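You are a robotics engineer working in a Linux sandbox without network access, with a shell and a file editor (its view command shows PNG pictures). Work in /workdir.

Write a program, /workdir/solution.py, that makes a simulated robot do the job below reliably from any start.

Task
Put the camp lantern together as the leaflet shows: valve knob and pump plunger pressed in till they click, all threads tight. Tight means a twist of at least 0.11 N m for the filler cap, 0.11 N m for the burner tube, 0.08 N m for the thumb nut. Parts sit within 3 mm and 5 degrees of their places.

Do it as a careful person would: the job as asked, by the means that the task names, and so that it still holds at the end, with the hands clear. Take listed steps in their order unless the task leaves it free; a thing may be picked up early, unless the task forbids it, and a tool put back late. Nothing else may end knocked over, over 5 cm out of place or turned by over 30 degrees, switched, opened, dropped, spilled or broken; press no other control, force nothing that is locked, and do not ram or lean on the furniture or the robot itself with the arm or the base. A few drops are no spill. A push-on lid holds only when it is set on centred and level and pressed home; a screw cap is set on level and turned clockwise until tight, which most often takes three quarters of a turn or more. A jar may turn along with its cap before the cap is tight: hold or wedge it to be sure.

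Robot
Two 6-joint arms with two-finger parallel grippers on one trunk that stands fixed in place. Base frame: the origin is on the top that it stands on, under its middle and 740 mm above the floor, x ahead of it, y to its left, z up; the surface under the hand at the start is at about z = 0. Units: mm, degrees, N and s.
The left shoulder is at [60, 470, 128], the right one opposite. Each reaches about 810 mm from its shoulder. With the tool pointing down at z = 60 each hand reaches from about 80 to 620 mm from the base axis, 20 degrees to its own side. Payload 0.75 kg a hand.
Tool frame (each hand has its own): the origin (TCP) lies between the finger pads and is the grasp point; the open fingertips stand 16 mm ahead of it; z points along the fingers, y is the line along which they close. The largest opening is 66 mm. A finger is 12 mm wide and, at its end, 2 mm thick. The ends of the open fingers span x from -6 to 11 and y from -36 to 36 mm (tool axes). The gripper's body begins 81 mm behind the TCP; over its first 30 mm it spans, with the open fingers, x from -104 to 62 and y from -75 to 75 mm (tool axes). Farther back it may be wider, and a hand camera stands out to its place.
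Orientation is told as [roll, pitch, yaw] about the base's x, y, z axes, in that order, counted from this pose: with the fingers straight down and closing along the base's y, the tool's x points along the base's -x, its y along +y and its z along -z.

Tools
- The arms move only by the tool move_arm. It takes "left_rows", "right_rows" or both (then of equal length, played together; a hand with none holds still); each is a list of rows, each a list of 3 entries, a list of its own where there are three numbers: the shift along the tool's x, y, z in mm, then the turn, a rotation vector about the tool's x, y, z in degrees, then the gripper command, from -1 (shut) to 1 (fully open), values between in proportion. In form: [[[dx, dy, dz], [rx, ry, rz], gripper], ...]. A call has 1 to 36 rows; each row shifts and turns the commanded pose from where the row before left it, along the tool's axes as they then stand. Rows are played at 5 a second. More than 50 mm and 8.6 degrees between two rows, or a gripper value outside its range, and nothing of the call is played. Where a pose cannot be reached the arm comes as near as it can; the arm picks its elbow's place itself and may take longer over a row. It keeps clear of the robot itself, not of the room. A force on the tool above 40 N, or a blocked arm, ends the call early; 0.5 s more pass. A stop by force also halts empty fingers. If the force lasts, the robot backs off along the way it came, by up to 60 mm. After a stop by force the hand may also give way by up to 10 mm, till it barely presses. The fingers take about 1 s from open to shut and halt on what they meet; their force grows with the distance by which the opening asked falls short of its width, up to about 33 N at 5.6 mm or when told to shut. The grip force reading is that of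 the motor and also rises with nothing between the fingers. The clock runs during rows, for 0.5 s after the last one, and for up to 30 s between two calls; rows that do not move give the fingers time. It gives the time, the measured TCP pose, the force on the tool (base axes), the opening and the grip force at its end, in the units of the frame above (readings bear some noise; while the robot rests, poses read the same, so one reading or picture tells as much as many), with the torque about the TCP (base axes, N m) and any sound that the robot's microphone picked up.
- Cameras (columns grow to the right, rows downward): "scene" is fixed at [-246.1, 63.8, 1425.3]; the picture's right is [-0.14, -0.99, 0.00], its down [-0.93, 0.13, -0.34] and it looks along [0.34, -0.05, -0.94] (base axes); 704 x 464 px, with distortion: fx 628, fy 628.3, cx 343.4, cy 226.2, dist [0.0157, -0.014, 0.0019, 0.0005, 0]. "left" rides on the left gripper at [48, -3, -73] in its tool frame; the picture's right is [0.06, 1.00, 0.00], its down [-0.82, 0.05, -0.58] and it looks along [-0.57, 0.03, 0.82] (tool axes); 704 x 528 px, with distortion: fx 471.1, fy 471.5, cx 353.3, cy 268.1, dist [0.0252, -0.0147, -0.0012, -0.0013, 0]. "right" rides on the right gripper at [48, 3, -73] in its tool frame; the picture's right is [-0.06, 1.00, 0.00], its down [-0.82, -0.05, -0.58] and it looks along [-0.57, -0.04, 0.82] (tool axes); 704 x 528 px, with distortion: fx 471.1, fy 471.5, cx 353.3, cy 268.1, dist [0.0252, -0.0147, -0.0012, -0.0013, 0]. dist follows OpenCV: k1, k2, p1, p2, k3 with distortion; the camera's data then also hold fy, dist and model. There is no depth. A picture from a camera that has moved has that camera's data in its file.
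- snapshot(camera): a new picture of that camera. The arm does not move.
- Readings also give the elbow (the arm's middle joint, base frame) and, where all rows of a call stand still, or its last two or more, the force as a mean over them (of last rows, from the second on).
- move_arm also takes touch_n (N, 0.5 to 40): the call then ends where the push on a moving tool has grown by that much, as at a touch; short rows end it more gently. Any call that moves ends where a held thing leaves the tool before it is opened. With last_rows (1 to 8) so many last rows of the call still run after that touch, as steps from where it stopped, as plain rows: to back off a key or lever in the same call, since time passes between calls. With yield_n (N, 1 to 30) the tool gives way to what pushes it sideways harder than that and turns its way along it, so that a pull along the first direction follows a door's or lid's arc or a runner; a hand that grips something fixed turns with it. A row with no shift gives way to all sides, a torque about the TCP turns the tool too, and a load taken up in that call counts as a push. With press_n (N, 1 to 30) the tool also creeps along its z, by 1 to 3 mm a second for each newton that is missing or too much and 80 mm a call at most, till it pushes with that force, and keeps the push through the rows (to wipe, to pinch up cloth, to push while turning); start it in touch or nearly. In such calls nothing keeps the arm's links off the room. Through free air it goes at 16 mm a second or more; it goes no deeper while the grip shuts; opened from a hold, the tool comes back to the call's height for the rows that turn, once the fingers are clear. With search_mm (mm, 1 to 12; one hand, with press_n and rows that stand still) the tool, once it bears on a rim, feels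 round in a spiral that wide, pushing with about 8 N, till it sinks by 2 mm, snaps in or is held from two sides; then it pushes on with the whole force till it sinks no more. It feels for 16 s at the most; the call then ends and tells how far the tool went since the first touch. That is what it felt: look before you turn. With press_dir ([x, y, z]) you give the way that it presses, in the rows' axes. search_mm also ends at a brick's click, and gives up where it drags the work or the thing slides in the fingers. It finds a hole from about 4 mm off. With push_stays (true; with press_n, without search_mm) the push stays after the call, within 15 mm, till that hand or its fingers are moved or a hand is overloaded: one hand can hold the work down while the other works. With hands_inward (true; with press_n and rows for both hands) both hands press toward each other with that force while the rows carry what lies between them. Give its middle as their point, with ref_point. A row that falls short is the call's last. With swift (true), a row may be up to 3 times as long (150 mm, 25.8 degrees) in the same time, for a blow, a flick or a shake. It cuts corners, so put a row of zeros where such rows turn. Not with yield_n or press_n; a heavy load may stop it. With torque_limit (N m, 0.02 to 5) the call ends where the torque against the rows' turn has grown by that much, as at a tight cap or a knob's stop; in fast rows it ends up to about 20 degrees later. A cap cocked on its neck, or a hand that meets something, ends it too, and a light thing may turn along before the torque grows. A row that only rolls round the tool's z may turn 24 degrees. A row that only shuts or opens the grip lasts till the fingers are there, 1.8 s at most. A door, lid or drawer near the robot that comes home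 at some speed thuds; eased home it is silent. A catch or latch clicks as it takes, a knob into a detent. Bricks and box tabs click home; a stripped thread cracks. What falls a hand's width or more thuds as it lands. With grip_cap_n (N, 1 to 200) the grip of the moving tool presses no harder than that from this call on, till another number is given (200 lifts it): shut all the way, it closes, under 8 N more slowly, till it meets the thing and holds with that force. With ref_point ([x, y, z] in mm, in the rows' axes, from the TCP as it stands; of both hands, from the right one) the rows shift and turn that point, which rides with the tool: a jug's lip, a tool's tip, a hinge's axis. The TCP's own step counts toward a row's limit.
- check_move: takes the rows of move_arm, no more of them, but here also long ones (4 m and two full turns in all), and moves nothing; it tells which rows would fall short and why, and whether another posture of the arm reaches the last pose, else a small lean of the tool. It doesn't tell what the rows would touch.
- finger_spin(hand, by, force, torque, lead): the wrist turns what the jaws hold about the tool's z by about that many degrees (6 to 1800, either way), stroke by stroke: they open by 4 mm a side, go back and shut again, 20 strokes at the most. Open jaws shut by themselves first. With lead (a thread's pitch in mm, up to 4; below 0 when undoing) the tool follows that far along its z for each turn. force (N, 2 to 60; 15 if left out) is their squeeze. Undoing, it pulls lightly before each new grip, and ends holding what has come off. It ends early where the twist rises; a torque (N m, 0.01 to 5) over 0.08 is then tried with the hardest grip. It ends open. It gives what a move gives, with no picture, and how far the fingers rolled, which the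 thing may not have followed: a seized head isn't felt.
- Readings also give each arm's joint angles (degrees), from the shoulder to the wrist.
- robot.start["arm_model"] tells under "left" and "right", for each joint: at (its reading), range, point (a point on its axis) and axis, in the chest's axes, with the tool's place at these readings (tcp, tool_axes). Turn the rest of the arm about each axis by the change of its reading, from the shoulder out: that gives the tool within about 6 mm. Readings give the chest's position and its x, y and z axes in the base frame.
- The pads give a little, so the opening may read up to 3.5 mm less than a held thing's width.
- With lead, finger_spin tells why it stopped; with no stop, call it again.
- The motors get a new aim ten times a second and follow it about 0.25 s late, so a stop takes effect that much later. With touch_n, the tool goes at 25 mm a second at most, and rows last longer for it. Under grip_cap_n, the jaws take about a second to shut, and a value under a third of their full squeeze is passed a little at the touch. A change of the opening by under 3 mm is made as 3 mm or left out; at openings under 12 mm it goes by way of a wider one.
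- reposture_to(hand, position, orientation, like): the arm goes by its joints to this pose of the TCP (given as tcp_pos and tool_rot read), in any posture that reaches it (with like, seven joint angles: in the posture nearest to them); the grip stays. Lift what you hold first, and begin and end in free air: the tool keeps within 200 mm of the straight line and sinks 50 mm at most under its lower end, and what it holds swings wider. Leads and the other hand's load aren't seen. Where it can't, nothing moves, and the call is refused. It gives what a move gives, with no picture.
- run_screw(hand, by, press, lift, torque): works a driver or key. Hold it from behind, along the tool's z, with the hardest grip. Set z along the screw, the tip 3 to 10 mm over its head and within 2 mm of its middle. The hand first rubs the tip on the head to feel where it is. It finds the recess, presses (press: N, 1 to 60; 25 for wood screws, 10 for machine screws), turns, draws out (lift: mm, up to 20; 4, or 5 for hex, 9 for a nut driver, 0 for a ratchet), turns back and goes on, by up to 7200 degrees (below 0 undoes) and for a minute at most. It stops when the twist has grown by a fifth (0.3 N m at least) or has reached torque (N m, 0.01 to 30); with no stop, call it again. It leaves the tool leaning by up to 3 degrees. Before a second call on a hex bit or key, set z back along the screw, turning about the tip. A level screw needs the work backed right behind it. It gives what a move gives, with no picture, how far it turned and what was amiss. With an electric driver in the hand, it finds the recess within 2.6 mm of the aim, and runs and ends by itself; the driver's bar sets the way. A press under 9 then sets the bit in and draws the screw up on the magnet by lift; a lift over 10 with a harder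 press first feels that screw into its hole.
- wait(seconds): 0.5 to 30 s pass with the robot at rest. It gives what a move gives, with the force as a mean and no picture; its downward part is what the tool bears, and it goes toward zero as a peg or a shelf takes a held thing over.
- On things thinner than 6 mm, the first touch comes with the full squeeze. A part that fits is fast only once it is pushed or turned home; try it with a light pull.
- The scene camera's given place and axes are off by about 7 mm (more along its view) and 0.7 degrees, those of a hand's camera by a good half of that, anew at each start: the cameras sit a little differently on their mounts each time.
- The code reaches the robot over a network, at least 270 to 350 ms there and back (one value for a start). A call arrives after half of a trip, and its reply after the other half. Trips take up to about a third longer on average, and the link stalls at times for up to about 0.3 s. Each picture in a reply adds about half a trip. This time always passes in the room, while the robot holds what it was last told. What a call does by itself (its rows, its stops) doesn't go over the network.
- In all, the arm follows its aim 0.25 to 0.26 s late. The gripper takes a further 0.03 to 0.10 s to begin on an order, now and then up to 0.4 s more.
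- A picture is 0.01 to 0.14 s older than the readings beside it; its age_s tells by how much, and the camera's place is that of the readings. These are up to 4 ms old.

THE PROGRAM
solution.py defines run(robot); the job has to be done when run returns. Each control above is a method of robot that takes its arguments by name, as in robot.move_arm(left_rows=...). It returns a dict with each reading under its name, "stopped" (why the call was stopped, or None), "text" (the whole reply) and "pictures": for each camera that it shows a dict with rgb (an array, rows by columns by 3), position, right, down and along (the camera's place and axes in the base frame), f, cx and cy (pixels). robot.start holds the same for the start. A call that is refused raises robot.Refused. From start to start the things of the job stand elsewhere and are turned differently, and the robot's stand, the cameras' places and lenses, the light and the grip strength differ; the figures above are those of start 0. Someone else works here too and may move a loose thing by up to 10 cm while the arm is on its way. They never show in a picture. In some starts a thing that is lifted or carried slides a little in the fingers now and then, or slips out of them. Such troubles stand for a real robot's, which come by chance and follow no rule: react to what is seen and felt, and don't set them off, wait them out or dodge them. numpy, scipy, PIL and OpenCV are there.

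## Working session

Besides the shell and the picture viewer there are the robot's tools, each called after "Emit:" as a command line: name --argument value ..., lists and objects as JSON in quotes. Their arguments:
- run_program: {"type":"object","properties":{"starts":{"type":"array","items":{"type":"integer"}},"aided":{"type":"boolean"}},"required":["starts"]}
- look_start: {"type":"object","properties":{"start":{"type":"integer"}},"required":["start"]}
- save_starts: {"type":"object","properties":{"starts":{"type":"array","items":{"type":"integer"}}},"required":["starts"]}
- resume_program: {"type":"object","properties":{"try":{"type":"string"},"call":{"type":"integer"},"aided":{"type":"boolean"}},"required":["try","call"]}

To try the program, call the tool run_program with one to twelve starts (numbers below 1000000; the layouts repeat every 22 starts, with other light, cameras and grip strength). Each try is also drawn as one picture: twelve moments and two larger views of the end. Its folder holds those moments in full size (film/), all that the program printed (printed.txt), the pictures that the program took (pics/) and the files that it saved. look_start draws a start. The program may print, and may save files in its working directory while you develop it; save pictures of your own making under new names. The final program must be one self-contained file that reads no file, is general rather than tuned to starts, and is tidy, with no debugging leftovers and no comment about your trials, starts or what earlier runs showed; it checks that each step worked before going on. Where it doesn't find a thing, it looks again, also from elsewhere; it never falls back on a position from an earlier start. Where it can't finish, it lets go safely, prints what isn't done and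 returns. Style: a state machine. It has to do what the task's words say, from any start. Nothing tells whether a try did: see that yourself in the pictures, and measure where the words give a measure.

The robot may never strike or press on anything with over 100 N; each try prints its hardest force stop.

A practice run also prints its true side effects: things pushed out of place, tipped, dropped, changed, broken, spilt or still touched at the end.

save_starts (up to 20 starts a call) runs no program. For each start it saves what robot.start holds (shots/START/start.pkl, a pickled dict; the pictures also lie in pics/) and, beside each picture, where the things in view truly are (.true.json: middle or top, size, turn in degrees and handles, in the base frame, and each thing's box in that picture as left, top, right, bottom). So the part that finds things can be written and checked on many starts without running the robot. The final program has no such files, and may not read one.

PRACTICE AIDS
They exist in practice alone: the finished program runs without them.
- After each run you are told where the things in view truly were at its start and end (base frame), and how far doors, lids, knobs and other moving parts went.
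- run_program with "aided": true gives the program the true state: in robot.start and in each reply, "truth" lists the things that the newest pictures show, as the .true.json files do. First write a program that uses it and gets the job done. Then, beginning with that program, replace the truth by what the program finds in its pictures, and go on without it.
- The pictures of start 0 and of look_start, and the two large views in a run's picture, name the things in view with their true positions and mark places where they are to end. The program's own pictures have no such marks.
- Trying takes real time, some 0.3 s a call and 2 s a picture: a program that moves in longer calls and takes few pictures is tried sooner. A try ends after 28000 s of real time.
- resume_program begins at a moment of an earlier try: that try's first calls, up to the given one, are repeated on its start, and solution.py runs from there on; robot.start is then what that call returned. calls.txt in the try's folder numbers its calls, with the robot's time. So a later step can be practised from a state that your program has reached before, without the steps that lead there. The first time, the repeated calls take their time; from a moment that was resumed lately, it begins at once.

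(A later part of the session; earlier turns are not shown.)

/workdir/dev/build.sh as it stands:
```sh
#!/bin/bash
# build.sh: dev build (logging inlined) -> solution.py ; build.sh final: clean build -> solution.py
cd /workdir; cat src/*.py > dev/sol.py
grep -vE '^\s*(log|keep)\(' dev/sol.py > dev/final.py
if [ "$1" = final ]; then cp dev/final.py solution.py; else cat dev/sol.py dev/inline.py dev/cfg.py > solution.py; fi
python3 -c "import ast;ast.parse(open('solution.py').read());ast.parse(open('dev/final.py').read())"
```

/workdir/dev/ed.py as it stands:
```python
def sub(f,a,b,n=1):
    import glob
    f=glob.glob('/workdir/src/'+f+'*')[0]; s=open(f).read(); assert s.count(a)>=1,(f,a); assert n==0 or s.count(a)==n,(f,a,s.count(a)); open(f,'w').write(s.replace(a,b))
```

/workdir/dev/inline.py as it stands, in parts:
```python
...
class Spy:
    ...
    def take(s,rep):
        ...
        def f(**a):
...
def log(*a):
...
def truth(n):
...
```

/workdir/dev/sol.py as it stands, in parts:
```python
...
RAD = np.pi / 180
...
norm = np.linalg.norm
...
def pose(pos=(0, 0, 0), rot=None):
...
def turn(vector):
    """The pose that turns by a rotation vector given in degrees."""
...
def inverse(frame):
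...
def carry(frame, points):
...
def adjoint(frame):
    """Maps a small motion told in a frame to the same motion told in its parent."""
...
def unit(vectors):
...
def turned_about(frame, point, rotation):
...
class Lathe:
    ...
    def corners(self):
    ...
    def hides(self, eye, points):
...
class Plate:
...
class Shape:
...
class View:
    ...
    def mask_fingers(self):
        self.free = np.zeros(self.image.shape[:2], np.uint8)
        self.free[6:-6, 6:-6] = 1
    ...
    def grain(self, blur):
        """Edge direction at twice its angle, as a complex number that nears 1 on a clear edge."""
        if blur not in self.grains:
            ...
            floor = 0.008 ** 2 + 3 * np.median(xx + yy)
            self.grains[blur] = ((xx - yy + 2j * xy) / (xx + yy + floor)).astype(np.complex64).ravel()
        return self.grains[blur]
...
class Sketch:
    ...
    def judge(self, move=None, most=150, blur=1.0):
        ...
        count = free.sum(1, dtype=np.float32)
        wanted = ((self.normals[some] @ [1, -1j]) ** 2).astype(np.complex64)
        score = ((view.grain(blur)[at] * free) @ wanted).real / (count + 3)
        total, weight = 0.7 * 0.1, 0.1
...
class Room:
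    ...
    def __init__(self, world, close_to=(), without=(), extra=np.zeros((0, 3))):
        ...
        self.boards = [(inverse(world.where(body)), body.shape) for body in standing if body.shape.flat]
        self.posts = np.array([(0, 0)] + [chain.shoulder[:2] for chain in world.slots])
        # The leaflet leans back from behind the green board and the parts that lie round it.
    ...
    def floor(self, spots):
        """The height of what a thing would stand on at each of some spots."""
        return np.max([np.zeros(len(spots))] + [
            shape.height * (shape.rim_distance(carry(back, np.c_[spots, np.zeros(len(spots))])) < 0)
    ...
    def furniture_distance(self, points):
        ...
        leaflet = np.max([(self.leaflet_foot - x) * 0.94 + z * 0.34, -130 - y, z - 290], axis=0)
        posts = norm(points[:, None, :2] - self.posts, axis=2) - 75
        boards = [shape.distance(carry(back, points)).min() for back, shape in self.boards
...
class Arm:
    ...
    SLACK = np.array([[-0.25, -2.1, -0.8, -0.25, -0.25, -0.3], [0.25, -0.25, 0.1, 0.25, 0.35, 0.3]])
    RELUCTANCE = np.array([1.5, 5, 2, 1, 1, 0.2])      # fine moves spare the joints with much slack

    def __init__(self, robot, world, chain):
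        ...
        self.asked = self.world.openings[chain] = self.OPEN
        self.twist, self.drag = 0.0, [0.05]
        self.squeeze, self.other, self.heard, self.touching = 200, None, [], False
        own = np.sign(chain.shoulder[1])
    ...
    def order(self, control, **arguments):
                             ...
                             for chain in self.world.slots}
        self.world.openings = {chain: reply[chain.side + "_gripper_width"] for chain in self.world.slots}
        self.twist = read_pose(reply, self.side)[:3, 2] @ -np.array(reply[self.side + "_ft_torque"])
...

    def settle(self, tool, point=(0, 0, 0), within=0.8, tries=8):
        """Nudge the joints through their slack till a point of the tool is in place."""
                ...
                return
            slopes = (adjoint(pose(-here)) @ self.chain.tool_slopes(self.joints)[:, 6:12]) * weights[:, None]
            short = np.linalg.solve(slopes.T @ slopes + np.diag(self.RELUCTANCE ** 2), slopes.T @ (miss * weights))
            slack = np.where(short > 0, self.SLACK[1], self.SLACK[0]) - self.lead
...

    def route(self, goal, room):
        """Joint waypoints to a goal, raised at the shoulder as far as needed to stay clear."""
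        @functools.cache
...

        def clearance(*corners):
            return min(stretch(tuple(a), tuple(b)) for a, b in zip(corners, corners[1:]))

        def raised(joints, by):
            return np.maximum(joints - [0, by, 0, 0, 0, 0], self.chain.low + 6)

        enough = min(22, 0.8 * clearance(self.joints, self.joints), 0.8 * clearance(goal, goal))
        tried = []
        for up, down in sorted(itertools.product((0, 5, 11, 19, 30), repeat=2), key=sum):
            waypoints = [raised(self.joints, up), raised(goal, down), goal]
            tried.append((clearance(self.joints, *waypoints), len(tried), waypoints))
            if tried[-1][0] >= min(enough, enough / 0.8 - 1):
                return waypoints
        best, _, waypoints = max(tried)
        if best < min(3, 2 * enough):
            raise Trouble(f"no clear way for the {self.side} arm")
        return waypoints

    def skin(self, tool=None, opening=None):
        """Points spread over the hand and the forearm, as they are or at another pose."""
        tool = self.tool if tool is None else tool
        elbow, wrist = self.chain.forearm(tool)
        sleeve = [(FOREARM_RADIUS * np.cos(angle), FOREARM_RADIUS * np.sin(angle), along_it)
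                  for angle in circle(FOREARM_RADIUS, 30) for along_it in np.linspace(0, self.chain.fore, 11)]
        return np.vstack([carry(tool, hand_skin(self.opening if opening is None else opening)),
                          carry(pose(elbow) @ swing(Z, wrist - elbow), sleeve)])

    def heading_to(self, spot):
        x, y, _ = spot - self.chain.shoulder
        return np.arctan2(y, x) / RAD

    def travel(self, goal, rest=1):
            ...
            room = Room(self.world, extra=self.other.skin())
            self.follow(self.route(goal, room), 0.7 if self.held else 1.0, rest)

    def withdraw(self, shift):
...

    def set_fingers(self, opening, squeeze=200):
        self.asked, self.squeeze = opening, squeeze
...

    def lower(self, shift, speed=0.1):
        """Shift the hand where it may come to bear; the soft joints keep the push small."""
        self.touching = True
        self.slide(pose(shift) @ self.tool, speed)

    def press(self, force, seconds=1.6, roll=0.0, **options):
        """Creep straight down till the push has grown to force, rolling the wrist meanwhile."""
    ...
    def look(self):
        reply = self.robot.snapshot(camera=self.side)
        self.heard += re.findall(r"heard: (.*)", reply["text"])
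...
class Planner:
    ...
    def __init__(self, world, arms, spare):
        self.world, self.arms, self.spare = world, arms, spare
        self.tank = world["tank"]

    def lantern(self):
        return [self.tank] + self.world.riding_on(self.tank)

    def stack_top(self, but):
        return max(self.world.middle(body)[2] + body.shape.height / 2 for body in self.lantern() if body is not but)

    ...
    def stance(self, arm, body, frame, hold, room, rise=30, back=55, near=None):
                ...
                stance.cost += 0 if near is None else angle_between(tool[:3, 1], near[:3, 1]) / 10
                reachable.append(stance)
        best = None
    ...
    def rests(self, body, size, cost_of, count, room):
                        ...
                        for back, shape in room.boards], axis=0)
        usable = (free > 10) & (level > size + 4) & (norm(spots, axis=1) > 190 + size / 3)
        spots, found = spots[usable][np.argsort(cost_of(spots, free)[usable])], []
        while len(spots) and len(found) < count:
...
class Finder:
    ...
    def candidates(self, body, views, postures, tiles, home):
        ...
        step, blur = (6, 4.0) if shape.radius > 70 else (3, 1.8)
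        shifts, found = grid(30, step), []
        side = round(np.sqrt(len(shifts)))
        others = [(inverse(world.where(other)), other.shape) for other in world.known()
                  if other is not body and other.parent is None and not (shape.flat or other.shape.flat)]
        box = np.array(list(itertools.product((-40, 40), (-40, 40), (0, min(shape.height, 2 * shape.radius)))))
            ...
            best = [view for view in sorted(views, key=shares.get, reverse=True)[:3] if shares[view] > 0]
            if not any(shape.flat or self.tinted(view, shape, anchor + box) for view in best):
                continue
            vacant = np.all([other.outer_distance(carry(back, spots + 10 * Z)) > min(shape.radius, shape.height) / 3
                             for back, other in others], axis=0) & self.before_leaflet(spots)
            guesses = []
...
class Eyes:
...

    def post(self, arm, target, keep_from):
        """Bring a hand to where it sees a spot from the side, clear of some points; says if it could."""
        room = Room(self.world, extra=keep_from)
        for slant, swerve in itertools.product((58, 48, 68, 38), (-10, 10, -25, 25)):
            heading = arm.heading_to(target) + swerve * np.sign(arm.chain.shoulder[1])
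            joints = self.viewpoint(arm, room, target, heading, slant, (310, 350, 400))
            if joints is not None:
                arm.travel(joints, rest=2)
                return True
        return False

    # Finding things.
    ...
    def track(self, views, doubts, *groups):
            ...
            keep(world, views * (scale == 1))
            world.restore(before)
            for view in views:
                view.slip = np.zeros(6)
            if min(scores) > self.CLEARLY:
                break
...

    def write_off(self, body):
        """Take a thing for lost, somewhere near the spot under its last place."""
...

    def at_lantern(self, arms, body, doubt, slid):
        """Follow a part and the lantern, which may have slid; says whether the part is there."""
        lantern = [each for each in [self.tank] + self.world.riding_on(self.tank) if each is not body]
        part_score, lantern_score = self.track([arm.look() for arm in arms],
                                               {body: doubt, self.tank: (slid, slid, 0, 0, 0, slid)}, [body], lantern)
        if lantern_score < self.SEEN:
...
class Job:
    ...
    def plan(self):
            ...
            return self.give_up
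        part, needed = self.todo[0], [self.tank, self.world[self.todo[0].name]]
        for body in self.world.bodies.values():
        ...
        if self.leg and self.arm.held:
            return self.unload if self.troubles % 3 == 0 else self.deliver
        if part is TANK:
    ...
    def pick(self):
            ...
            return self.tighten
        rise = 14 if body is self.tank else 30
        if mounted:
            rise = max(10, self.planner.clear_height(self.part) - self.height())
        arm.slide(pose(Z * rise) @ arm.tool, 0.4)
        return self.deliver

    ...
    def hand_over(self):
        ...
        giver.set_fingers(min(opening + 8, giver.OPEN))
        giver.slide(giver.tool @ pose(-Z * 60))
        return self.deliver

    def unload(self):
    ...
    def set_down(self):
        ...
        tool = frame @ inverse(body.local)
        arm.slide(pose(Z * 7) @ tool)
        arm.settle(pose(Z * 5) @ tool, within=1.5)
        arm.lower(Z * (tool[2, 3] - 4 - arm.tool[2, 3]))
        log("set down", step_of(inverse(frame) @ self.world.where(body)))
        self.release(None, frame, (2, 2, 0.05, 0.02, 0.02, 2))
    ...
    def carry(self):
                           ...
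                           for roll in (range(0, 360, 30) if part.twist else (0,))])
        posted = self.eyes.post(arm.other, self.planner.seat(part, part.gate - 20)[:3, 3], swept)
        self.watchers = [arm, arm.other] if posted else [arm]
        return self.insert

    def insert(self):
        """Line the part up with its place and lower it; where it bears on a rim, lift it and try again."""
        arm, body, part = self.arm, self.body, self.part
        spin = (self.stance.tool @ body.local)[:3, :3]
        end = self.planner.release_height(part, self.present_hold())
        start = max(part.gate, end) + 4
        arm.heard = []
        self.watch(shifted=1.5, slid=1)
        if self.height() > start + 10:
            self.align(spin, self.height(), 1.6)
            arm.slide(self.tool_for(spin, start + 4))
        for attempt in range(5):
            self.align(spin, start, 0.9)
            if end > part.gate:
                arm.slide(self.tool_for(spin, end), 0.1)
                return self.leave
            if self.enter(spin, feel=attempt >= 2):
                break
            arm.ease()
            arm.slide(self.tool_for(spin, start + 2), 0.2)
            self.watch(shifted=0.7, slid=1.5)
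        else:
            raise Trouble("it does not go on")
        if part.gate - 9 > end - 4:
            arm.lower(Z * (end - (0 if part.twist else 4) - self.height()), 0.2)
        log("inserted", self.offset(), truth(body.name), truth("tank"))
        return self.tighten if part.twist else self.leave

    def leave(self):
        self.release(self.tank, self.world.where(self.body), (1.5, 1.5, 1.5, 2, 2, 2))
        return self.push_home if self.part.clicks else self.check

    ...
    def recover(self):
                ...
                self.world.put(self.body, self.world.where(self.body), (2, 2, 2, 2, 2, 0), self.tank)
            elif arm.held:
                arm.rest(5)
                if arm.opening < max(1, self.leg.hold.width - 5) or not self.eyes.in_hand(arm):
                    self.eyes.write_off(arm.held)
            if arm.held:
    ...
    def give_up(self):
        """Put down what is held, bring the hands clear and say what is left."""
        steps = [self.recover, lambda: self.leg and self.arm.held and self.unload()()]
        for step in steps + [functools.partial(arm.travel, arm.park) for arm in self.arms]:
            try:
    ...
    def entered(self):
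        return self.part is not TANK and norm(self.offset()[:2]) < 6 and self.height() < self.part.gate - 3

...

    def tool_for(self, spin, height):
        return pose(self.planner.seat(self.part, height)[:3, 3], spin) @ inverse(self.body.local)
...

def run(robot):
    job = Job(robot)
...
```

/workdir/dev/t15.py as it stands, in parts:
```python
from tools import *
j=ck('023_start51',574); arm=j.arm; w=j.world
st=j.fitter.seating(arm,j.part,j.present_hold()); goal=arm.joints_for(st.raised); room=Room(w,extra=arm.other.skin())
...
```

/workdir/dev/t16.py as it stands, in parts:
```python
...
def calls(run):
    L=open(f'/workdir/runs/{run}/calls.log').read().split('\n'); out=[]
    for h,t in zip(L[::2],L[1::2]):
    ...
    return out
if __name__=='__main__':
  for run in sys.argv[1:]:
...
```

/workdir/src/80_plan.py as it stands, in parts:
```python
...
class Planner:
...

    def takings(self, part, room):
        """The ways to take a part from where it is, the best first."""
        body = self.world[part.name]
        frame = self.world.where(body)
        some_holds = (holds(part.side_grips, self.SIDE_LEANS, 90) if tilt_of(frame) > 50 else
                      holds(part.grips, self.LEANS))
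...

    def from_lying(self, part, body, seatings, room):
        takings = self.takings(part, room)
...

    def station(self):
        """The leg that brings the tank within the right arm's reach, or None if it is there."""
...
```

```bash
cd /workdir; python3 - <<'E'
import sys; sys.path.insert(0,'dev')
from ed import sub
# smaller grain maps
sub('40','''        """Edge direction at twice its angle, as a complex number that nears 1 on a clear edge."""''','''        """Each pixel's edge direction at twice its angle, as a vector up to 127 long on a clear edge."""''')
sub('40','''            self.grains[blur] = ((xx - yy + 2j * xy) / (xx + yy + floor)).astype(np.complex64).ravel()''','''            vectors = np.dstack([xx - yy, 2 * xy]) * (127 / (xx + yy + floor))[..., None]
            self.grains[blur] = np.rint(vectors).astype(np.int8).reshape(-1, 2)''')
sub('40','''        wanted = ((self.normals[some] @ [1, -1j]) ** 2).astype(np.complex64)
        score = ((view.grain(blur)[at] * free) @ wanted).real / (count + 3)''','''        x, y = self.normals[some].T
        wanted = np.c_[x * x - y * y, 2 * x * y].astype(np.float32).ravel() / 127
        score = (view.grain(blur).take(at, 0) * free[..., None]).reshape(len(at), -1) @ wanted / (count + 3)''')
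sub('40','''self.free = np.zeros(self.image.shape[:2], np.uint8)''','''self.free = np.zeros(self.image.shape[:2], np.int8)''')
# room
sub('60','''self.posts, axis=2) - 75''','''self.posts, axis=2) - (100, 75, 75)''')
sub('60','''        self.posts = np.array''','''        self.tank = world.middle(world["tank"])[:2] if world["tank"] in standing else np.full(2, np.inf)
        self.posts = np.array''')
sub('60','''        return np.max([np.zeros(len(spots))] + [''','''        return np.max([70.0 * (norm(spots - self.tank, axis=1) < 69)] + [''')
# finder on the tank
sub('84','''        others = [(inverse(world.where(other)), other.shape) for other in world.known()
                  if other is not body and other.parent is None and not (shape.flat or other.shape.flat)]''','''        others = [(inverse(world.where(other)), other.shape.distance if other.name == "tank" else
                   other.shape.outer_distance) for other in world.known()
                  if other is not body and not (other.held or shape.flat or other.shape.flat)]''')
sub('84','''[other.outer_distance(carry(back, spots + 10 * Z)) > min(shape.radius, shape.height) / 3
                             for back, other in others]''','''[distance(carry(back, spots + size * Z)) > size / 2 for back, distance in others]''')
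sub('84','''        shifts, found = grid(30, step), []
''','''        shifts, found, size = grid(30, step), [], 0.7 * min(shape.radius, shape.height)
''')
sub('84','''            if not any(shape.flat or self.tinted(view, shape, anchor + box) for view in best):''','''            if not any(shape.flat or self.tinted(view, shape, np.vstack([box + anchor, spots[::20]])) for view in best):''')
# arm
sub('70','''    RELUCTANCE =''','''    SHOULDER = np.eye(6)[1]
    RELUCTANCE =''')
sub('70','''        self.twist, self.drag = 0.0, [0.05]
''','''        self.twist, self.drag, self.dice = 0.0, [0.05], np.random.default_rng(0)
''')
sub('70','''    def route(self, goal, room):
        """Joint waypoints to a goal, raised at the shoulder as far as needed to stay clear."""''','''    def over(self, tool, height):
        """The pose from which the shoulder alone sinks by some height to a given pose."""
        reach = norm((tool[:3, 3] - self.chain.shoulder)[:2])
        return self.chain.tool(self.joints_for(tool) - self.SHOULDER * height / reach / RAD)

    def sink(self, tool, point=(0, 0, 0)):
        """Lower a point of the tool to its place, or till it bears on something.

        The shoulder takes it down in steps that keep the push small, and the wrist steers.
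        """
        stalls = 0
        if not self.touching:
            self.command([self.aim + self.SHOULDER * max(0, self.SLACK[1, 1] - self.lead[1] - 0.2)])
            self.touching, stalls = True, -3
        while stalls < 3:
            here = carry(self.tool, point)
            miss = carry(tool, point) - here
            if miss[2] > -0.7:
                return
            slopes = self.point_slopes(here)
            step = self.SHOULDER * -2.2 / slopes[2, 1]
            wrist = slopes[:2, 3:5]
            step[3:5] = np.linalg.solve(wrist.T @ wrist + np.eye(2), wrist.T @ (0.6 * miss[:2]))
            self.command([self.aim + step / 2, self.aim + step])
            stalls = stalls + 1 if here[2] - carry(self.tool, point)[2] < 0.7 else 0
            log("      sink", carry(self.tool, point) - carry(tool, point), stalls)

    def route(self, goal, room):
        """Joint waypoints to a goal: raised at the shoulder to stay clear, or else by some detour."""''')
sub('70','''            slopes = (adjoint(pose(-here)) @ self.chain.tool_slopes(self.joints)[:, 6:12]) * weights[:, None]
''','''            slopes = self.point_slopes(here) * weights[:, None]
''')
sub('70','''    def settle(self''','''    def point_slopes(self, point):
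        """How a point that rides with the tool moves and turns with each joint."""
        return adjoint(pose(-point)) @ self.chain.tool_slopes(self.joints)[:, 6:12]

    def settle(self''')
sub('70','''        def clearance(*corners):
            return min(stretch(tuple(a), tuple(b)) for a, b in zip(corners, corners[1:]))

        def raised(joints, by):
            return np.maximum(joints - [0, by, 0, 0, 0, 0], self.chain.low + 6)

        enough = min(22, 0.8 * clearance(self.joints, self.joints), 0.8 * clearance(goal, goal))
        tried = []
        for up, down in sorted(itertools.product((0, 5, 11, 19, 30), repeat=2), key=sum):
            waypoints = [raised(self.joints, up), raised(goal, down), goal]
            tried.append((clearance(self.joints, *waypoints), len(tried), waypoints))
            if tried[-1][0] >= min(enough, enough / 0.8 - 1):
                return waypoints
        best, _, waypoints = max(tried)
        if best < min(3, 2 * enough):
            raise Trouble(f"no clear way for the {self.side} arm")
        return waypoints
''','''        def clearance(*corners):
            return min(stretch(tuple(a), tuple(b)) for a, b in zip(corners, corners[1:]))

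        def raised(joints, by):
            return np.clip(joints - self.SHOULDER * by, self.chain.low + 6, self.chain.high - 6)

        def escape(joints):
            """The clearest of some ways up from a posture that begin with a step aside."""
            steps = self.dice.normal(0, [3, 3, 5, 6, 8, 10], (40, 6))
            ways = [[raised(joints + step, 3), raised(joints + step, 22)] for step in steps]
            return max(ways, key=lambda way: min(clearance(joints, *way), enough) + clearance(*way) / 4)

        def ways():
            for up, down in sorted(itertools.product((0, 5, 11, 19, 30), repeat=2), key=sum):
                yield [raised(self.joints, up), raised(goal, down), goal]
            for _ in range(2):
                outs = escape(self.joints), [raised(self.joints, 22)]
                yield from (out + into[::-1] + [goal] for into in ([raised(goal, 19)], escape(goal)) for out in outs)

        enough = min(22, 0.8 * clearance(self.joints, self.joints), 0.8 * clearance(goal, goal))
        best, waypoints = min(3, 2 * enough), None
        for way in ways():
            if clearance(self.joints, *way) > best:
                best, waypoints = clearance(self.joints, *way), way
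            if waypoints and best >= min(enough, enough / 0.8 - 1):
                break
        if waypoints is None:
            raise Trouble(f"no clear way for the {self.side} arm")
        return waypoints
''')
sub('70','''            self.follow(self.route(goal, room), 0.7 if self.held else 1.0, rest)
''','''            speed = 1.0 if self.held is None else 0.3 if self.held.name == "tank" else 0.7
            self.follow(self.route(goal, room), speed, rest)
''')
sub('70','''    def set_fingers(self''','''    def lift(self, height):
        """Rise straight, and once more where a load has kept the soft arm down."""
        goal = pose(Z * height) @ self.tool
        self.slide(goal, 0.4)
        for _ in range(2):
            if goal[2, 3] - self.tool[2, 3] > 6:
                self.slide(goal, 0.4)

    def set_fingers(self''')
sub('70','''    def lower(self, shift, speed=0.1):
        """Shift the hand where it may come to bear; the soft joints keep the push small."""
        self.touching = True
        self.slide(pose(shift) @ self.tool, speed)

''','')
# planner: chance
sub('80','''        self.tank = world["tank"]

    def lantern''','''        self.tank = world["tank"]
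        self.chance, self.dice = 0, np.random.default_rng(0)    # varies a choice that keeps failing

    def lantern''')
sub('80','''        return max(self.world.middle(body)[2] + body.shape.height / 2 for body in self.lantern() if body is not but)''','''        return max((self.world.middle(body)[2] + body.shape.height / 2 for body in self.lantern() if body is not but),
                   default=0)''')
sub('80','''                reachable.append(stance)''','''                stance.cost += 1.5 * self.chance * self.dice.random()
                reachable.append(stance)''')
sub('80','''        spots, found = spots[usable][np.argsort(cost_of(spots, free)[usable])], []''','''        costs = cost_of(spots, free) + spots @ self.dice.normal(0, 0.25 * self.chance, 2)
        spots, found = spots[usable][np.argsort(costs[usable])], []''')
sub('80','''(norm(spots, axis=1) > 190 + size / 3)''','''(norm(spots, axis=1) > 195 + size / 3)''')
# eyes
sub('85','''    def post(self, arm, target, keep_from):
        """Bring a hand to where it sees a spot from the side, clear of some points; says if it could."""
        room = Room(self.world, extra=keep_from)
        for slant, swerve in itertools.product((58, 48, 68, 38), (-10, 10, -25, 25)):
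            heading = arm.heading_to(target) + swerve * np.sign(arm.chain.shoulder[1])
            joints = self.viewpoint(arm, room, target, heading, slant, (310, 350, 400))
            if joints is not None:
                arm.travel(joints, rest=2)
                return True
        return False
''','''    def post(self, arm, target, keep_from, merit=lambda eye: 1):
        """Bring a hand to where it best sees a spot from the side, clear of some points; says if it could."""
        def worth(option):
            slant, swerve = option
            sight = (turn(Z * (arm.heading_to(target) + swerve)) @ turn(Y * -slant))[:3, 2]
            return merit(target + 330 * sight) * (1 - abs(slant - 58) / 120 - abs(swerve) / 400)

        room = Room(self.world, extra=keep_from)
        for slant, swerve in sorted(itertools.product((58, 48, 68, 38), range(-60, 61, 15)), key=worth, reverse=True):
            joints = self.viewpoint(arm, room, target, arm.heading_to(target) + swerve, slant, (300, 345, 400))
            if joints is not None and strain(joints) < 5:
                log("post", slant, swerve, worth((slant, swerve)), joints)
                arm.travel(joints, rest=2)
                return True
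        return False

    def witness_merit(self, holder, frame):
        """Rates places for a second camera by how well it would see the foot of a held part at a pose.

        It should look across the line of the holder's own camera.
        """
        world, shape = self.world, holder.held.shape
        tool = frame @ inverse(holder.held.local)
        foot = thinned(np.flatnonzero((shape.skin[:, 2] < 15) & (abs(shape.normals[:, 2]) < 0.5)), 60)
        points, normals = carry(frame, shape.skin[foot]), shape.normals[foot] @ frame[:3, :3].T
        screens = [(body.shape, inverse(world.where(body))) for body in [self.tank] + world.riding_on(self.tank)
                   if not body.shape.clear] + [(Hand(holder.opening), inverse(tool))]

        def merit(eye):
            front = points[normals @ (eye - frame[:3, 3]) > 0]
            hidden = np.any([screen.hides(carry(back, eye), carry(back, front)) for screen, back in screens], axis=0)
            across = abs(unit((eye - frame[:3, 3]) * [1, 1, 0]) @ tool[:3, 1])
            return (1.1 - hidden.mean()) * (0.5 + across)
        return merit
''')
sub('85','''    def write_off(self''','''    def find_pivot(self, views, body):
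        """A part that bears on a rim swivels about the line between the fingers; try such swivels."""
        world, before, tries = self.world, self.world.save(), []
        lever = norm(carry(body.local, body.shape.hull)[:, ::2] - (0, 8), axis=1).max()
        for k in range(-5, 6):
            body.local = turned_about(body.local, Z * 8, turn(Y * k * np.clip(4 / lever / RAD, 2.5, 8)))
            local = body.local
            world.loosen(body, (1, 1, 1, 2, 2, 2))
            world.fit(views, [body], (6, 3), search=False)
            tries.append((world.score(views, body)[0] - 0.004 * abs(k) - 0.02 * (k != 0), k, local))
            self.rewind(before, views)
        log("pivot", np.array([100 * each[0] for each in tries]).round().astype(int).tolist(), max(tries)[1])
        body.local = max(tries)[2]

    def rewind(self, state, views):
        self.world.restore(state)
        for view in views:
            view.slip = np.zeros(6)

    def write_off(self''')
sub('85','''            world.restore(before)
            for view in views:
                view.slip = np.zeros(6)
''','''            self.rewind(before, views)
''')
sub('85','''    def at_lantern(self, arms, body, doubt, slid):''','''    def at_lantern(self, arms, body, doubt, slid, pushed=False):''')
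sub('85','''        part_score, lantern_score = self.track([arm.look() for arm in arms],
                                               {body: doubt, self.tank: (slid, slid, 0, 0, 0, slid)}, [body], lantern)''','''        views = [arm.look() for arm in arms]
        if pushed:
            self.find_pivot(views, body)
        part_score, lantern_score = self.track(views, {body: doubt, self.tank: (slid, slid, 0, 0, 0, slid)},
                                               [body], lantern)''')
# job
sub('90','''        part, needed = self.todo[0]''','''        self.planner.chance = self.fitter.chance = np.clip(self.troubles - 1, 0, 3)
        part, needed = self.todo[0]''')
sub('90','''            return self.unload if self.troubles % 3 == 0 else self.deliver''','''            return self.unload if self.troubles % 2 == 0 and self.part is not TANK else self.deliver''')
sub('90','''        rise = 14 if body is self.tank else 30
        if mounted:
            rise = max(10, self.planner.clear_height(self.part) - self.height())
        arm.slide(pose(Z * rise) @ arm.tool, 0.4)
''','''        arm.lift(max(10, self.planner.clear_height(self.part) - self.height()) if mounted else 30)
''')
sub('90','''        giver.slide(giver.tool @ pose(-Z * 60))
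''','''        giver.slide(giver.tool @ pose(-Z * 60))
        giver.set_fingers(giver.OPEN)
''')
sub('90','''        arm.slide(pose(Z * 7) @ tool)
        arm.settle(pose(Z * 5) @ tool, within=1.5)
        arm.lower(Z * (tool[2, 3] - 4 - arm.tool[2, 3]))
''','''        arm.slide(pose(Z * 9) @ tool, 0.3)
        arm.settle(pose(Z * 6) @ tool, within=2)
        arm.sink(pose(-Z * 5) @ tool)
''')
sub('90','''        posted = self.eyes.post(arm.other, self.planner.seat(part, part.gate - 20)[:3, 3], swept)
''','''        merit = self.eyes.witness_merit(arm, self.tool_for(self.spin(), part.gate + 4) @ self.body.local)
        posted = self.eyes.post(arm.other, self.planner.seat(part, part.gate - 20)[:3, 3], swept, merit)
''')
s=open('src/90_job.py').read()
a=s.index('    def insert(self):'); b=s.index('    def leave(self):')
s=s[:a]+'''    def insert(self):
        """Line the part up with its place and lower it past the rim; where it bears, lift it and try again."""
        arm, part, spin = self.arm, self.part, self.spin()
        end = self.planner.release_height(part, self.present_hold())
        mouth = max(part.gate, end)
        arm.heard = []
        self.watch(shifted=1.5, slid=1)
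        if self.height() > mouth + 14:
            self.align(spin, self.height() - 4, 1.6)
            arm.slide(self.tool_for(spin, mouth + 8))
        for attempt in range(5):
            self.align(spin, mouth, 0.7)
            if end > part.gate:
                self.sink_to(spin, end)
                return self.leave
            if self.enter(spin, feel=attempt >= 2):
                break
            arm.ease()
            arm.lift(mouth + 6 - self.height())
            self.watch(shifted=0.7, slid=1.5)
            if self.offset()[3] > 10:
                return self.carry if self.stance_again() else self.unload
        else:
            raise Trouble("it does not go on")
        if self.height() > end + 12 and not part.twist:
            arm.slide(self.tool_for(spin, end + 5), 0.2)
        self.sink_to(spin, end - 3)
        log("inserted", self.offset(), truth(part.name), truth("tank"))
        return self.tighten if part.twist else self.leave

'''.replace('''self.carry if self.stance_again() else self.unload''','self.unload')+s[b:]
a=s.index('    def tool_for(self'); b=s.index('def run(robot)')
s=s[:a]+'''    def spin(self):
        """The upright pose, about its axis, in which the held part is to be seated."""
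        return (self.stance.tool @ self.body.local)[:3, :3]

    def tool_for(self, spin, height):
        return pose(self.planner.seat(self.part, height)[:3, 3], spin) @ inverse(self.body.local)

    def watch(self, shifted, slid, pushed=False):
        """Look at the held part, which may have shifted in the fingers, and at the lantern."""
        doubt = shifted * np.array((1, 1, 1, 2, 2, 2))
        if not self.eyes.at_lantern(self.watchers, self.body, doubt, slid, pushed):
            raise Trouble("it is not in the fingers as it should be")

    def align(self, spin, height, within):
        """Hold the part just over where it would be at some height."""
        for _ in range(3):
            tool = self.arm.over(self.tool_for(spin, height), 4)
            self.arm.settle(tool, self.body.local[:3, 3], 0.8 * within)
            self.watch(shifted=0.3, slid=0.3)
            tool = self.arm.over(self.tool_for(spin, height), 4)
            miss = (self.world.where(self.body) - tool @ self.body.local)[:2, 3]
            log("aligned", miss, self.offset(), truth(self.part.name))
            if norm(miss) < 1.3 * within:
                return

    def sink_to(self, spin, height):
        self.arm.sink(self.tool_for(spin, height), self.body.local[:3, 3])

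    def enter(self, spin, feel):
        """Lower the part past the rim of its place; says whether it went."""
        arm, gate = self.arm, self.part.gate
        self.sink_to(spin, gate - 5)
        log("lowered", self.offset())
        for _ in range(2):
            if self.height() > gate - 3:
                arm.settle(self.tool_for(spin, gate), self.body.local[:3, 3], 0.2, tries=1)
                log("nudged", self.offset())
        if self.height() > gate - 3 and feel:
            arm.press(6, 2, search_mm=3)
            log("searched", self.offset())
        self.watch(shifted=0.7, slid=1, pushed=True)
        log("entered", self.offset(), truth(self.part.name))
        return self.entered()


'''+s[b:]
open('src/90_job.py','w').write(s)
sub('90','''        return self.part is not TANK and norm(self.offset()[:2]) < 6 and self.height() < self.part.gate - 3''','''        offset = self.offset()
        return (self.part is not TANK and norm(offset[:2]) < 4 and offset[3] < 9
                and self.part.seat[2] - 5 < self.height() < self.part.gate - 2.5)''')
sub('90','''            if arm.held:
                if norm(self.offset()[:2]) < 30 and self.height()''','''            if arm.held:
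                if self.part is TANK:
                    arm.withdraw(Z * 20)
                elif norm(self.offset()[:2]) < 30 and self.height()''')
sub('90','''        steps = [self.recover, lambda: self.leg and self.arm.held and self.unload()()]
''','''        self.fitter.chance = 3
        steps = [self.recover, lambda: self.leg and self.arm.held and self.unload()()] * 3
''')
E
dev/build.sh; export OMP_NUM_THREADS=1; cat > dev/t17.py <<'E'
from tools import *
import sol
def lg(*a): print(*[np.round(x,2) if isinstance(x,(float,np.ndarray)) else x for x in a])
def views(run,j,ns):
    # rebuild views of calls ns from the saved pictures
    from t16 import calls
    C=calls(run); L=open(f'/workdir/runs/{run}/calls.log').read().split('\n')[::2]; out=[]
    snaps=[int(h.split()[0]) for h in L if 'snapshot' in h]; fs=sorted(f for f in glob.glob(f'/workdir/runs/{run}/pics/*.png') if not os.path.basename(f).startswith('000'))
    for n in ns:
        d=[c for c in C if c['n']<n][-1]; f=fs[snaps.index(n)]; side=f[:-4].split('_')[-1]
        w=j.world; w.joints={c:c.solve(read_pose(d,c.side),True) for c in w.slots}; w.openings={c:d[c.side+'_gripper_width'] for c in w.slots}
        out.append(View(loadpic(f),[c for c in w.slots if c.side==side][0],w.joints,w.openings))
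    return out
if __name__=='__main__':
    j=ck('023_start46',67); sol.log=lg; b=j.body; E=j.eyes; lan=[j.tank]
    for ns,piv in (((68,69),0),((74,75),0),((74,75),1),((82,83),1),((95,96),1)):
        V=views('023_start46',j,ns); t=time.time()
        if piv: E.find_pivot(V,b)
        E.track(V,{b:(1,1,1,2,2,2),j.tank:(1,1,0,0,0,1)},[b],lan); print(j.offset(),time.time()-t)
    j=ck('023_start51',574); arm=j.arm; st=j.fitter.seating(arm,j.part,j.present_hold()); t=time.time()
    print(np.array(arm.route(arm.joints_for(st.raised),Room(j.world,extra=arm.other.skin()))),time.time()-t)
E
sed -i 's/^    return load_ck(glob.glob(.\/workdir\/runs\/%s\/ck%04d.pkl.%(run,n))\[0\])\[0\]/    j=load_ck(glob.glob("\/workdir\/runs\/%s\/ck%04d.pkl"%(run,n))[0])[0]\n    for o in j.arms+[j.planner,j.fitter]: o.dice=np.random.default_rng(0); o.chance=0\n    return j/' dev/tools.py; python3 dev/t17.py
```

```text
track pump plunger 1 [np.float64(0.5897143136357781), np.float64(0.6705785540172418)] [np.float64(1.268652710681696), np.float64(1.2434471610817508)]
[ 2.62 -1.67 57.83  1.1 ] 0.810197114944458
track pump plunger 1 [np.float64(0.6414048377598278), np.float64(0.692193452327017)] [np.float64(1.2375581077385835), np.float64(1.2557085685959206)]
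[-0.49  0.21 58.09  0.71] 0.8053128719329834
pivot [21, 21, 15, 25, 51, 65, 52, 35, 24, 15, 14] 0
track pump plunger 1 [np.float64(0.6348364911976118), np.float64(0.6861473487419567)] [np.float64(1.231268799562483), np.float64(1.2563203641381981)]
[-0.55  0.14 58.13  0.69] 1.4765541553497314
pivot [23, 22, 35, 41, 59, 52, 30, 22, 19, 12, 10] -1
track pump plunger 1 [np.float64(0.6100227085144102), np.float64(0.6764486709908215)] [np.float64(1.210537634408602), np.float64(1.2591191943922238)]
[-0.21  3.5  59.94  2.53] 1.4010109901428223
pivot [22, 28, 29, 35, 53, 50, 26, 24, 22, 13, 12] -1
track pump plunger 1 [np.float64(0.6163810581140523), np.float64(0.7080505381892617)] [np.float64(1.17843567251462), np.float64(1.2565471582263275)]
[-1.25  5.03 62.89  4.19] 1.3855087757110596
[[ 75.74  22.45  78.7   -2.24  59.59  28.03]
 [ 75.74   3.45  78.7   -2.24  59.59  28.03]
 [ 56.     4.55  47.04  -1.56 108.07  22.41]
 [ 56.    23.55  47.04  -1.56 108.07  22.41]] 0.7611925601959229
```

```bash
cd /workdir; export OMP_NUM_THREADS=1; python3 dev/t5.py 11 1 2 4 21 16 8 7 | cut -c1-200 & python3 -c "
import sys,resource; sys.argv=['x','021_start4','023_start46']; sys.path.insert(0,'dev')
exec(open('dev/t10.py').read().replace('sheet([','0 and (['))
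print(resource.getrusage(0).ru_maxrss/1e3)" | cut -c1-300; wait
```

```text
1 5s plun:l+90(9)=>r@21 knob:l(10)>r(1) cap:l(11)>r(2) coll:l-15(5) pan:r(1) tube:l(5)>r(0) mant:r-30(7) glob:r(3) guar:r(3) hood:r(0) nut:r+15(16)>r(2)
2 8s plun:r+90(14)>r-90(3)>r-90(3)>r-90(3)>r-90(3)>r-90(3)> knob:l(8)>r(1) cap:l(5) coll:l-30(8) pan:r(1) tube:l(6)>r(1) mant:r-15(3) glob:r-15(4) guar:r-15(5) hood:r(2) nut:r(5)
4 7s tank 555->473 r2 plun:l+90(8)=>r@32 knob:l(3) cap:l(2) coll:l(2) pan:r(1) tube:l(9)>r(4) mant:l+90(12)=>r@15 glob:r-15(5) guar:r-15(7) hood:r(3) nut:l+30(19)>r(5)
21 7s tank 586->459 l2 plun:[knob]l(4)>l-90(9)=>r@5 knob:l(11)>r(3) cap:l(3) coll:l(2) pan:r(1) tube:l(8)>r(3) mant:l-30(7) glob:r-15(4) guar:r-15(6) hood:r(2) nut:l+30(19)>r(4)
16 4s tank 483->440 r0 plun:l-90(6)=>r@32 knob:l(9)>r(1) cap:l(8)>r(2) coll:l-30(8) pan:r(1) tube:l(6)>r(0) mant:r-30(8) glob:r-15(4) guar:r-15(5) hood:r(1) nut:l+30(16)>r(2)
8 8s tank 474->440 r0 plun:[tube]l(0)>l-90(13)>l+90(6)=>r@32 knob:l(8)>r(1) cap:l(8)>r(2) coll:l-30(9) pan:r(1) tube:l(5)>r(0) mant:l(8)>r(1) glob:r-15(4) guar:r-15(4) hood:r(1) nut:l(9)>r(2)
7 6s plun:l+75(10)>l+90(6)=>r@32 knob:l(8)>r(1) cap:l(8)>r(2) coll:l-30(9) pan:r(1) tube:l(6)>r(1) mant:r-15(4) glob:r-15(4) guar:r-15(5) hood:r(2) nut:l(11)>r(3)
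/021_start4 54s shift [-1.37 -2.51] tank:0.75(yaw -0.2) plun:0.63 knob:0.85 cap:0.80 coll:0.67(OFF [-3. -0.  1.]) pan:0.81 tube:0.76 mant:0.57 glob:0.57 guar:0.73 hood:0.79 nut:0.69 stan:0.86 boar:0.89 boar:0.87
023_start46 41s shift [ 3.52 -4.89] tank:0.80(yaw -0.2) plun:0.69 knob:0.87 cap:0.83 coll:0.88 pan:0.83 tube:0.79 mant:0.87 glob:0.64 guar:0.77 hood:0.83 nut:0.63 stan:0.87 boar:0.92 boar:0.86
455.188
```

```bash
cd /workdir; export OMP_NUM_THREADS=1; python3 - <<'E'
import sys; sys.path.insert(0,'dev')
from ed import sub
s=open('src/80_plan.py').read()
a=s.index('    def from_lying(self'); b=s.index('    def station(self')
s=s[:a]+'''    def handing(self, body, takings, seatings):
        """The best of some takings after which the other hand can take the part over and seat it, or None."""
        best = None
        for arm in self.arms:
            onward = cheapest(leg for leg in seatings if leg.arm is not arm)
            for leg in [leg for leg in takings if onward and leg.arm is arm][:5]:
                if best is None or leg.cost + onward.cost + 6 < best.cost:
                    meeting = self.meeting(body, leg, onward)
                    best = cheapest([best, meeting and replace(leg, cost=leg.cost + onward.cost + meeting.cost,
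                                                               onward=onward)])
        return best

    def from_lying(self, part, body, seatings, room):
        takings = self.takings(part, room)
        best = self.handing(body, takings, seatings)
        for spot in self.rests(body, body.shape.bound, self.for_both, 5, room):
            for rest in (lying_pose(body.shape, spot, heading) for heading in (90, 0, 180, 270)):
                first = not best and self.shifting(body, takings, rest, room)
                if first and self.handing(body, self.takings(part, room, rest), seatings):
                    best = first
        return best

'''+s[b:]
open('src/80_plan.py','w').write(s)
sub('80','''    def takings(self, part, room):
        """The ways to take a part from where it is, the best first."""
        body = self.world[part.name]
        frame = self.world.where(body)
''','''    def takings(self, part, room, frame=None):
        """The ways to take a part from where it is, or from another pose, the best first."""
        body = self.world[part.name]
        frame = self.world.where(body) if frame is None else frame
''')
E
dev/build.sh; python3 dev/t5.py 1 0 2 4 6 8 10 12 14 16 18 20 | cut -c1-200 > /tmp/a & python3 dev/t5.py 1 1 3 5 7 9 11 13 15 17 19 21 > /tmp/b; wait; cat /tmp/a /tmp/b | sort -n | sed 's/tank [^ ]* [^ ]*//; s/plun://' | tr '\n' ';'
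```

```text
0 1s l-90(8)=>r@21;1 1s l+90(9)=>r@21;2 5s r+90(11)>l-75(18)=>r@33;3 1s  l-90(9)=>r@32;4 1s  l+90(8)=>r@32;5 1s l-90(5)=>r@32;6 0s l-90(10)=>r@21;7 4s l+75(10)>l+90(6)=>r@32;8 7s  [tube]l(0)>l-90(13)>l+90(6)=>r@32;9 1s  l-90(6)=>r@32;10 1s l+90(7)=>r@32;11 1s  l+75(9)=>r@33;12 3s  l-75(15)=>r@33;13 1s  l-120(16)=>r@30;14 1s  l+90(8)=>r@6;15 1s l-90(8)=>r@32;16 1s  l-90(6)=>r@32;17 1s l-90(8)=>r@32;18 1s  l-90(5)=>r@32;19 1s  l-90(8)=>r@21;20 1s l-90(7)=>r@32;21 3s  [knob]l(4)>l-90(9)=>r@5;
```

```bash
cd /workdir; export OMP_NUM_THREADS=1; python3 - <<'E'
import sys; sys.path.insert(0,'dev')
from ed import sub
sub('80','''        for spot in self.rests(body, body.shape.bound, self.for_both, 5, room):
            for rest in (lying_pose(body.shape, spot, heading) for heading in (90, 0, 180, 270)):
                first = not best and self.shifting(body, takings, rest, room)
                if first and self.handing(body, self.takings(part, room, rest), seatings):
                    best = first
        return best
''','''        for count, spot in enumerate(self.rests(body, body.shape.bound, self.for_both, 6, room)):
            if best and best.cost < 20 + 2 * count:
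                break
            for rest in (lying_pose(body.shape, spot, heading) for heading in (90, 0, 180, 270)):
                first = self.shifting(body, takings, rest, room)
                second = first and self.handing(body, self.takings(part, room, rest), seatings)
                best = cheapest([best, second and replace(first, cost=first.cost + second.cost + 3)])
        return best
''')
E
dev/build.sh; python3 dev/t5.py 1 2 8 | cut -c1-200 & python3 dev/t5.py 1 7 13; wait
```

```text
7 8s plun:r+90(18)>l-90(5)=>r@32
13 1s tank 495->440 r0 plun:l-120(16)=>r@30
2 11s plun:r+90(20)>l-90(7)=>r@32
8 14s tank 474->440 r0 plun:[tube]l(0)>l-90(17)>l-90(5)=>r@32
```

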